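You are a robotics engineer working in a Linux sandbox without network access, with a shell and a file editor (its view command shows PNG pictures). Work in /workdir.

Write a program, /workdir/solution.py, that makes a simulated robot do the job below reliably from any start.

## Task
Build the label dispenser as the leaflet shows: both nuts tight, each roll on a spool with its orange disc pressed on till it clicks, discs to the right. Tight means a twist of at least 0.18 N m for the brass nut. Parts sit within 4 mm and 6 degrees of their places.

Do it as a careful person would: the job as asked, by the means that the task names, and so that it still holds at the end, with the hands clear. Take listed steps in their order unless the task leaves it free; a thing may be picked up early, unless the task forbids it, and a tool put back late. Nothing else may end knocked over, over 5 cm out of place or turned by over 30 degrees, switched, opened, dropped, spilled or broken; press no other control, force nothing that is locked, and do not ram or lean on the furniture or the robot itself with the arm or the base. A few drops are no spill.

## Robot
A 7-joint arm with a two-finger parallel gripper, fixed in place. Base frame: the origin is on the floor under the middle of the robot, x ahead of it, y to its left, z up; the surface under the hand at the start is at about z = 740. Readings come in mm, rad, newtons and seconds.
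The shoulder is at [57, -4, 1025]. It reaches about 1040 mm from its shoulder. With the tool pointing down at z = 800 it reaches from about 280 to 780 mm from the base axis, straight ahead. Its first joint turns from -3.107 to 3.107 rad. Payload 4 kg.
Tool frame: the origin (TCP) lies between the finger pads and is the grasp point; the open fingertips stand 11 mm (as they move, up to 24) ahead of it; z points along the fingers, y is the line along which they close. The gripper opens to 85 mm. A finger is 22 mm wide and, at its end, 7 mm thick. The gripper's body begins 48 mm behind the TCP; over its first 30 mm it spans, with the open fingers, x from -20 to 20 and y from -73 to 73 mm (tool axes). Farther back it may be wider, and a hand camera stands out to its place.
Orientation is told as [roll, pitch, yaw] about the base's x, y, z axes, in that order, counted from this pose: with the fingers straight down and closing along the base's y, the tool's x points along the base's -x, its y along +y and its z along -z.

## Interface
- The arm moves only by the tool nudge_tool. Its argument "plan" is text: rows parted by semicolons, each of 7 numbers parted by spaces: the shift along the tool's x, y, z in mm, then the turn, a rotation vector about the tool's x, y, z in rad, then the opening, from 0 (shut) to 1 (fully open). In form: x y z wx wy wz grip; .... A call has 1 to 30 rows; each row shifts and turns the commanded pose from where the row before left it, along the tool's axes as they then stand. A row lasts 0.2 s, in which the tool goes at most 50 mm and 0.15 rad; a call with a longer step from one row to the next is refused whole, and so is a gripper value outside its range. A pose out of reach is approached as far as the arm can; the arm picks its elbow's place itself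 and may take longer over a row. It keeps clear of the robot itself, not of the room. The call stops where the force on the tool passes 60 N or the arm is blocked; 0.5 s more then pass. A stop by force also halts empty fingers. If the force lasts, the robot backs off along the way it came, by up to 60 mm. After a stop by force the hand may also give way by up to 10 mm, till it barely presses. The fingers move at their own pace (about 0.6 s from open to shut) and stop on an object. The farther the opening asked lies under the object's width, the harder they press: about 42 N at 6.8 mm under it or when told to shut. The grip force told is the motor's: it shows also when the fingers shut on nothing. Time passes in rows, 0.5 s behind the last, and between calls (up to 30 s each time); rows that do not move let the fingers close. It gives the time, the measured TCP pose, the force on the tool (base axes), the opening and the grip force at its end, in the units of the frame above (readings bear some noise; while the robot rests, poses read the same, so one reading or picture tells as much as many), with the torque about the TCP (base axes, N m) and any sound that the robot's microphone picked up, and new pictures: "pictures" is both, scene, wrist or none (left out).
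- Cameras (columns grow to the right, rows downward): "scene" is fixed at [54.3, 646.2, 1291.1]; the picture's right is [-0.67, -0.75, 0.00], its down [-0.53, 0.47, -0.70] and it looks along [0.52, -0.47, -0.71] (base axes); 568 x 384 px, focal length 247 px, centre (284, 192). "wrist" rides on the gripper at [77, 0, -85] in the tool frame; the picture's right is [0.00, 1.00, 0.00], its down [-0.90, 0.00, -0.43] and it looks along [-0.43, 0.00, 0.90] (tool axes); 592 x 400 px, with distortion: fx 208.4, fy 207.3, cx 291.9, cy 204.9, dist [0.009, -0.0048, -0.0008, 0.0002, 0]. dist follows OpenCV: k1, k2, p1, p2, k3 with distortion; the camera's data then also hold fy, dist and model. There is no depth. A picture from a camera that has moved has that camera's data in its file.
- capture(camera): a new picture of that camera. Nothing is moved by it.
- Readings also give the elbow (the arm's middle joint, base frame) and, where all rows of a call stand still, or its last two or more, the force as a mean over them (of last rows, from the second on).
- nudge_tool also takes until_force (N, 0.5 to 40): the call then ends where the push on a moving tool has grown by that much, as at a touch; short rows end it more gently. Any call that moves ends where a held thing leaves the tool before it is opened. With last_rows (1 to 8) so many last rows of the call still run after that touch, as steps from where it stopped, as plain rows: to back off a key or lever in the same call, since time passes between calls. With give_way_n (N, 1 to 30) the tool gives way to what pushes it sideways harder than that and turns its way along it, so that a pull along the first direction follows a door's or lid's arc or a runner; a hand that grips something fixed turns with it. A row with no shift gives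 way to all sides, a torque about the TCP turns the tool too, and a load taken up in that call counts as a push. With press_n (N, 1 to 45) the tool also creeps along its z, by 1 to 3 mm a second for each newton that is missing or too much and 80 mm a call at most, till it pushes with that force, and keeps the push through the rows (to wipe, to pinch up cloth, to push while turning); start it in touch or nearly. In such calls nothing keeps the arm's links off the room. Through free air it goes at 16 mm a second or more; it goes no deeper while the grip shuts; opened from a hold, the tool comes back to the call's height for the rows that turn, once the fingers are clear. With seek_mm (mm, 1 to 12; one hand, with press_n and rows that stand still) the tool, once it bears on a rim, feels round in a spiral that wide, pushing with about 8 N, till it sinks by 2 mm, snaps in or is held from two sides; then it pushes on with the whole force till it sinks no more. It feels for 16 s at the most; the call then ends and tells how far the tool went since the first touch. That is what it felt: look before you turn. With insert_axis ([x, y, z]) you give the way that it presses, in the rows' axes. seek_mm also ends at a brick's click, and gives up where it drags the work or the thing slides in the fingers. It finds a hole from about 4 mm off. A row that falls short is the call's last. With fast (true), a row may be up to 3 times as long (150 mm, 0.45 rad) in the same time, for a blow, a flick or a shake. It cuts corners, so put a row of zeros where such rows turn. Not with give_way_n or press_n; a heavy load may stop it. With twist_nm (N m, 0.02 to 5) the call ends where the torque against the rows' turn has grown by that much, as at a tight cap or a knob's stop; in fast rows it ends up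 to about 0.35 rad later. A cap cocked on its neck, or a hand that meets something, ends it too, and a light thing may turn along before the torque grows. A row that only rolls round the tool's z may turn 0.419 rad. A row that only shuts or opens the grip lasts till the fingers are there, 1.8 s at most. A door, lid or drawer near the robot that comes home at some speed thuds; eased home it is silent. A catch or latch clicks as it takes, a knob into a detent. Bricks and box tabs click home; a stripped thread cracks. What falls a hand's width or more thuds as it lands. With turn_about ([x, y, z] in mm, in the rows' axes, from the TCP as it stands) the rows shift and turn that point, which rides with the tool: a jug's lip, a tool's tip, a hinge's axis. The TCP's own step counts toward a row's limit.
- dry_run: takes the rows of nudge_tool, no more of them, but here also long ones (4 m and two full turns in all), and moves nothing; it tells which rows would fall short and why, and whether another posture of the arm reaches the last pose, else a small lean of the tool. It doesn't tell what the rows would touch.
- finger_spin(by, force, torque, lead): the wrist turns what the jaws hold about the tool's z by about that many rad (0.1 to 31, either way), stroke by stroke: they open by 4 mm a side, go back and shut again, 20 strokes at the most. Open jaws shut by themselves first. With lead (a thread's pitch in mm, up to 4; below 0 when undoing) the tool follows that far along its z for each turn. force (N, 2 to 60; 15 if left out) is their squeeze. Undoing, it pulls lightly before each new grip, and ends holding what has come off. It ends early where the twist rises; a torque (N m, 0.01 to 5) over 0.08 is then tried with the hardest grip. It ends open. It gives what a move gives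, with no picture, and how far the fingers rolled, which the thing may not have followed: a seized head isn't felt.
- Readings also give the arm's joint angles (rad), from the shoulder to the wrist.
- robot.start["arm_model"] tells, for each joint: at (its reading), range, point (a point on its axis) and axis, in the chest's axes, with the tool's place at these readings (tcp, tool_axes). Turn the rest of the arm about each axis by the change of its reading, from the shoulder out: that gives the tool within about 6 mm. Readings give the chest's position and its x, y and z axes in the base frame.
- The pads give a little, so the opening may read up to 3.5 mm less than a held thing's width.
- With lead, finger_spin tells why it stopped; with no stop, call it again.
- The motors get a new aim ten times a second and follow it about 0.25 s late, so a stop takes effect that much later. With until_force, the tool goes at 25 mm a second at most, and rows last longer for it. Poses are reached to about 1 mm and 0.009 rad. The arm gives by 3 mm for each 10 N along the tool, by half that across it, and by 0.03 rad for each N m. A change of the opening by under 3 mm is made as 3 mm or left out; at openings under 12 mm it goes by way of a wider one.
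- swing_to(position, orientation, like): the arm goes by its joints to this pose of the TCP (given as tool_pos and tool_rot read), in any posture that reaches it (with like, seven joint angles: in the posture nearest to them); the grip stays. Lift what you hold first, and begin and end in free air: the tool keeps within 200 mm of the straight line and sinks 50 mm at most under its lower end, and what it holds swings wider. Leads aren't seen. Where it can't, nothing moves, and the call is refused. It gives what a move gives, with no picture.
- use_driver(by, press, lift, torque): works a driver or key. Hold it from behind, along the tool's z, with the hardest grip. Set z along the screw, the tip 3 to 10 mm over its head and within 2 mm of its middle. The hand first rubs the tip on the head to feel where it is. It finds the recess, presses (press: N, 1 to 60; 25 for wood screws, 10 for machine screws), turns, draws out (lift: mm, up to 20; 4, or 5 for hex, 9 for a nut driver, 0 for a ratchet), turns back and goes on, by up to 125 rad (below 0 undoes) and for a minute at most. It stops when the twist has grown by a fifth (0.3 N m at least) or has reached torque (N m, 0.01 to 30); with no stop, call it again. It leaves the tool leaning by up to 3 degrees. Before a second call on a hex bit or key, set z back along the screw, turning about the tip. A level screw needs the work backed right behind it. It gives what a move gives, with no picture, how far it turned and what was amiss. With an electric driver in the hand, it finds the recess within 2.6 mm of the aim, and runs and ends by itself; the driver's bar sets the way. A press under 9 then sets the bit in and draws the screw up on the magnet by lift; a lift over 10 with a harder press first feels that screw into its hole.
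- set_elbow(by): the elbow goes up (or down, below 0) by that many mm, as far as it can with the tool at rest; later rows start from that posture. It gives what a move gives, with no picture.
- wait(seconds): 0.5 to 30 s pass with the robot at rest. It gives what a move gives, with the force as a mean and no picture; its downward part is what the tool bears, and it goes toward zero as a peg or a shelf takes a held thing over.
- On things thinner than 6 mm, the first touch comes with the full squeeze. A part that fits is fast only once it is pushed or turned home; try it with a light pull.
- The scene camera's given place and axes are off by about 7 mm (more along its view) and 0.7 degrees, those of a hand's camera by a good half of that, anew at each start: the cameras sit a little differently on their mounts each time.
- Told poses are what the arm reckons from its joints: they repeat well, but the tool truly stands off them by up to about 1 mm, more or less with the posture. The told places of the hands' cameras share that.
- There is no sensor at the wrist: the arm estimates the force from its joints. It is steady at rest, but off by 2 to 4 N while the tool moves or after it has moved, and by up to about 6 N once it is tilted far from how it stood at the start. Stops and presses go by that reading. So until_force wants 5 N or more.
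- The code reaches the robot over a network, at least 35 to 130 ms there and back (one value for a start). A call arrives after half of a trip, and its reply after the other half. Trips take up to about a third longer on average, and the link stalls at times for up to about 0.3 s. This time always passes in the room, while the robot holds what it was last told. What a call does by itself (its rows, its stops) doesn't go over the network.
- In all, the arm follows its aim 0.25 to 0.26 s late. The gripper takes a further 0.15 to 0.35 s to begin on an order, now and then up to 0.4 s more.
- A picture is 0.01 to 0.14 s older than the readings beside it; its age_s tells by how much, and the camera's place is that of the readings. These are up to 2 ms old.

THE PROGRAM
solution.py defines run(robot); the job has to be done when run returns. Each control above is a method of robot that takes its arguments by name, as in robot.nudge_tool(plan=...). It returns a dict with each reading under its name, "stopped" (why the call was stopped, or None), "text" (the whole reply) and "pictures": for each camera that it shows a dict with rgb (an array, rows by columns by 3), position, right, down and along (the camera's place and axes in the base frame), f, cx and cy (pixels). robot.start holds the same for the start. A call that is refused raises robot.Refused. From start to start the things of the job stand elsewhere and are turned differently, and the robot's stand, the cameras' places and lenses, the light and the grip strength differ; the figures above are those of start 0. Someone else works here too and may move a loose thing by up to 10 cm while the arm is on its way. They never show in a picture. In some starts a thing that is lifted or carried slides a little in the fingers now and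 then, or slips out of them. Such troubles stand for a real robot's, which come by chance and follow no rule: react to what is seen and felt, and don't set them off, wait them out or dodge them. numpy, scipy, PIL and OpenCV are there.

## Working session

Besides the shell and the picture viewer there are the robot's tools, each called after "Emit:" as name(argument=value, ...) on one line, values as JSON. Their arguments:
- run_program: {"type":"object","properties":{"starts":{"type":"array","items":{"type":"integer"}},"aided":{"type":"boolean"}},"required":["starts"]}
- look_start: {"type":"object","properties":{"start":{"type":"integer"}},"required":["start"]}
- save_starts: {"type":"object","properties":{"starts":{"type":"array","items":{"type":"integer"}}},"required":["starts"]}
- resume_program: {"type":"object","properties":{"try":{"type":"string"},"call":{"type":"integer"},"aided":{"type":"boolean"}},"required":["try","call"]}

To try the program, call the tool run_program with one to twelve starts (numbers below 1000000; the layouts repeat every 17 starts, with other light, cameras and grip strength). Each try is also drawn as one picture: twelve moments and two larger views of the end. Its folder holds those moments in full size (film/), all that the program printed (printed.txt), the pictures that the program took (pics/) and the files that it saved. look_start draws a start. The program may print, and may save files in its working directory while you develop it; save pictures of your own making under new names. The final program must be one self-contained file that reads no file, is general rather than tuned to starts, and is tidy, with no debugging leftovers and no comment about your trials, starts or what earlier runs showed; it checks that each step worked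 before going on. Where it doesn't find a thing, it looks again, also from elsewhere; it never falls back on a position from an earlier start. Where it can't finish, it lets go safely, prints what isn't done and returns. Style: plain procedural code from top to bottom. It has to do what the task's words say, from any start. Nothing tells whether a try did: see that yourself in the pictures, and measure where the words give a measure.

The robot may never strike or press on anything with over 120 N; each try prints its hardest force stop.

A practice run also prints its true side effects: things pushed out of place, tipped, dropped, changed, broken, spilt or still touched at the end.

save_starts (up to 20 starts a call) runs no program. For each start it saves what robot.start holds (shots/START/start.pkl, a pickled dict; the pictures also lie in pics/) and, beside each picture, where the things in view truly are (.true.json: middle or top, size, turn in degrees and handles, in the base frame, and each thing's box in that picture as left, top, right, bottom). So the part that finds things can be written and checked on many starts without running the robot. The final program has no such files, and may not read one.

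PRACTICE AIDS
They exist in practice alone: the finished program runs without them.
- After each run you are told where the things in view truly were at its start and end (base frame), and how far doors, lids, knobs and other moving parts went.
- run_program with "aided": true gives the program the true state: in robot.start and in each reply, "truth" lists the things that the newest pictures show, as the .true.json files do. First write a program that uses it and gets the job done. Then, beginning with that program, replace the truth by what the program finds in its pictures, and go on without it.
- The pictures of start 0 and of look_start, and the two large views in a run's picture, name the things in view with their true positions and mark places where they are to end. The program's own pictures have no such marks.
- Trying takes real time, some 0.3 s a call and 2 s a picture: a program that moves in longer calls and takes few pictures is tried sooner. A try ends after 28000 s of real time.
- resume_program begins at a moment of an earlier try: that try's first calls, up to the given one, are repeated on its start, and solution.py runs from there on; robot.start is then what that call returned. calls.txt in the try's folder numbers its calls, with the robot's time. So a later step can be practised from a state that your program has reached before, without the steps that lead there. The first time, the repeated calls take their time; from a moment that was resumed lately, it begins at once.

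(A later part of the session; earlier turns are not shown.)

View /workdir/tmp/ends_034b.png

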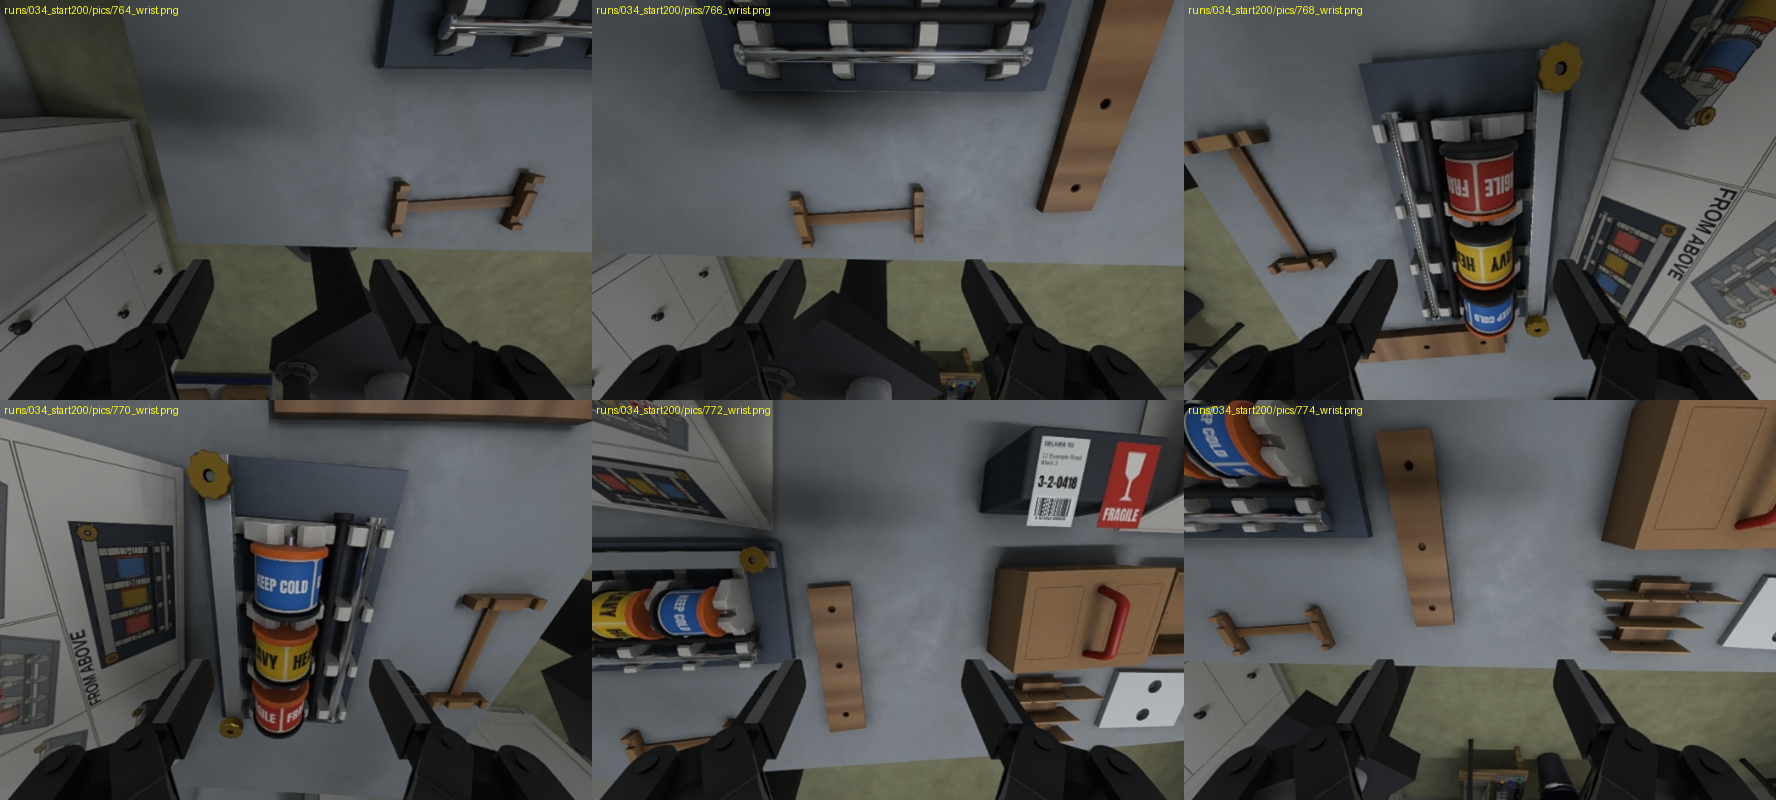

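```bash
cd /workdir && python - <<'E'
import glob
from PIL import Image, ImageDraw
W=Image.new('RGB',(450*4,480*3))
for i,s in enumerate(range(200,212)):
    fs=sorted(glob.glob(f'runs/034_start{s}/pics/*wrist*.png'), key=lambda p:int(p.split('/')[-1].split('_')[0]))
    im=Image.open(fs[-3]).convert('RGB').crop((146,35,446,355)).resize((450,480),Image.LANCZOS)
    ImageDraw.Draw(im).text((4,4),str(s),fill=(255,255,0))
    W.paste(im,((i%4)*450,(i//4)*480))
W.save('tmp/ends_034c.png')
E
for s in $(seq 200 211); do echo "== $s"; cat runs/034_start$s/printed.txt; done
```

```text
== 200
Trying again: the nut is no longer under the fingers.
A nut holds 0.37 N m.
A nut holds 0.30 N m.
A nut holds 0.44 N m.
The dispenser is built.
== 201
Trying again: the plate slipped out of the fingers.
Trying again: the plate slipped out of the fingers.
Trying again: the fingers met something at the bar.
A nut holds 0.50 N m.
A nut holds 0.42 N m.
A nut holds 0.46 N m.
Trying again: the yellow roll slipped out of the fingers.
Trying again: the yellow unit slipped out of the fingers.
The dispenser is built.
== 202
Trying again: the arm does not reach its aim.
Trying again: the plate slipped out of the fingers.
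A nut holds 0.27 N m.
A nut holds 0.46 N m.
A nut holds 0.45 N m.
The dispenser is built.
== 203
A nut holds 0.48 N m.
A nut holds 0.41 N m.
A nut holds 0.38 N m.
The dispenser is built.
== 204
Trying again: the nut slipped out of the fingers.
A nut holds 0.47 N m.
A nut holds 0.42 N m.
A nut holds 0.46 N m.
The dispenser is built.
== 205
Trying again: the plate slipped out of the fingers.
A nut holds 0.36 N m.
A nut holds 0.27 N m.
A nut holds 0.22 N m.
The dispenser is built.
== 206
Trying again: the arm does not reach its aim.
Trying again: the bar slipped out of the fingers.
A nut holds 0.26 N m.
A nut holds 0.39 N m.
A nut holds 0.36 N m.
The dispenser is built.
== 207
Trying again: the plate slipped out of the fingers.
A nut holds 0.19 N m.
A nut holds 0.24 N m.
A nut holds 0.19 N m.
The dispenser is built.
== 208
A nut holds 0.38 N m.
A nut holds 0.36 N m.
A nut holds 0.42 N m.
Trying again: the blue roll is no longer under the fingers.
The dispenser is built.
== 209
A nut holds 0.25 N m.
A nut holds 0.26 N m.
A nut holds 0.30 N m.
The dispenser is built.
== 210
A nut holds 0.29 N m.
A nut holds 0.31 N m.
A nut holds 0.22 N m.
Trying again: the disc is no longer under the fingers.
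The dispenser is built.
== 211
A nut holds 0.19 N m.
A nut holds 0.39 N m.
A nut holds 0.28 N m.
The dispenser is built.
```

View /workdir/tmp/ends_034c.png

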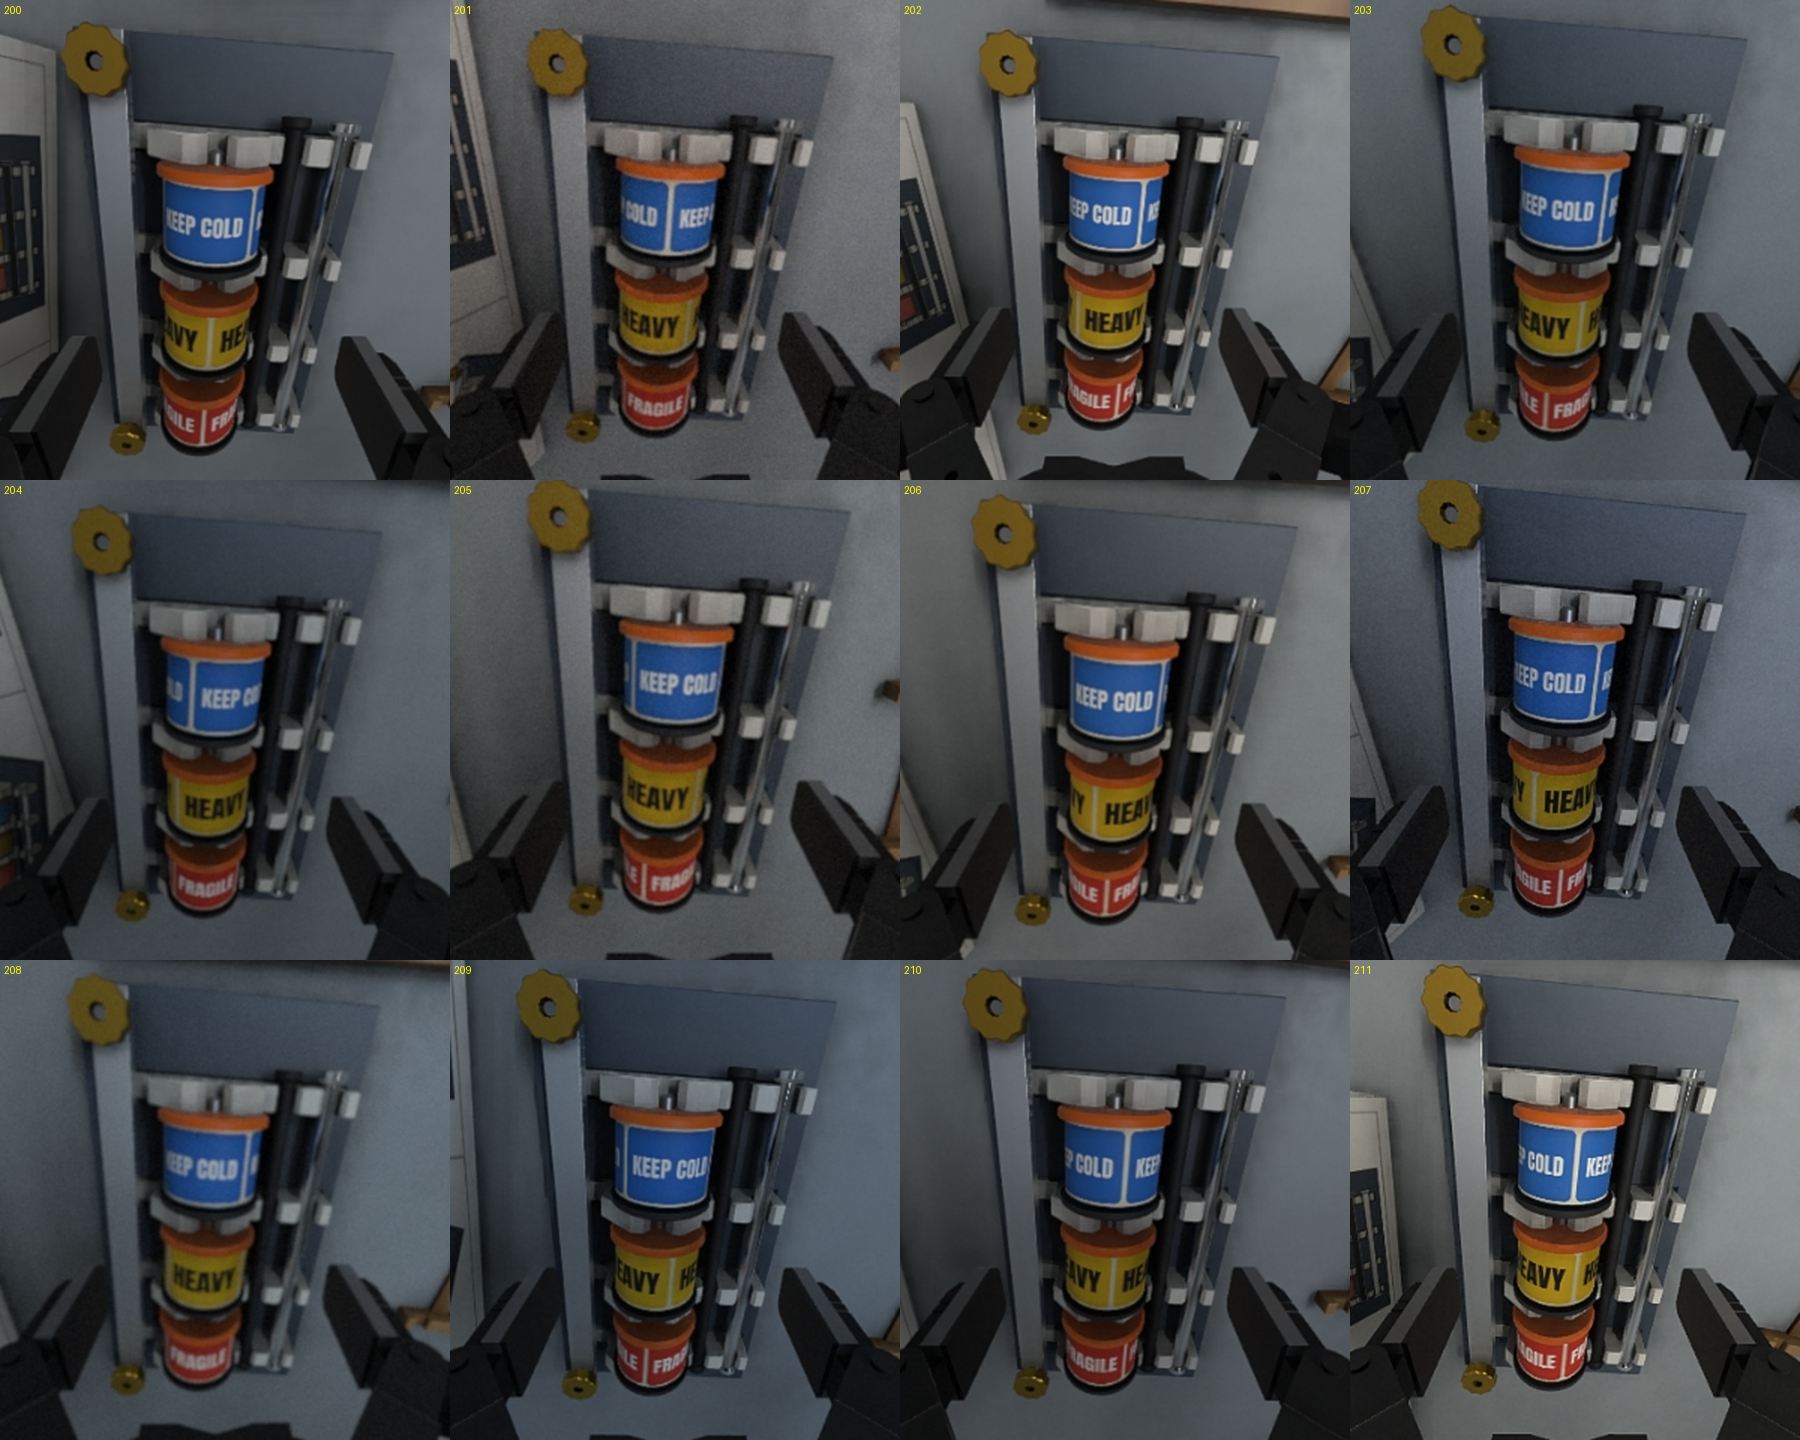

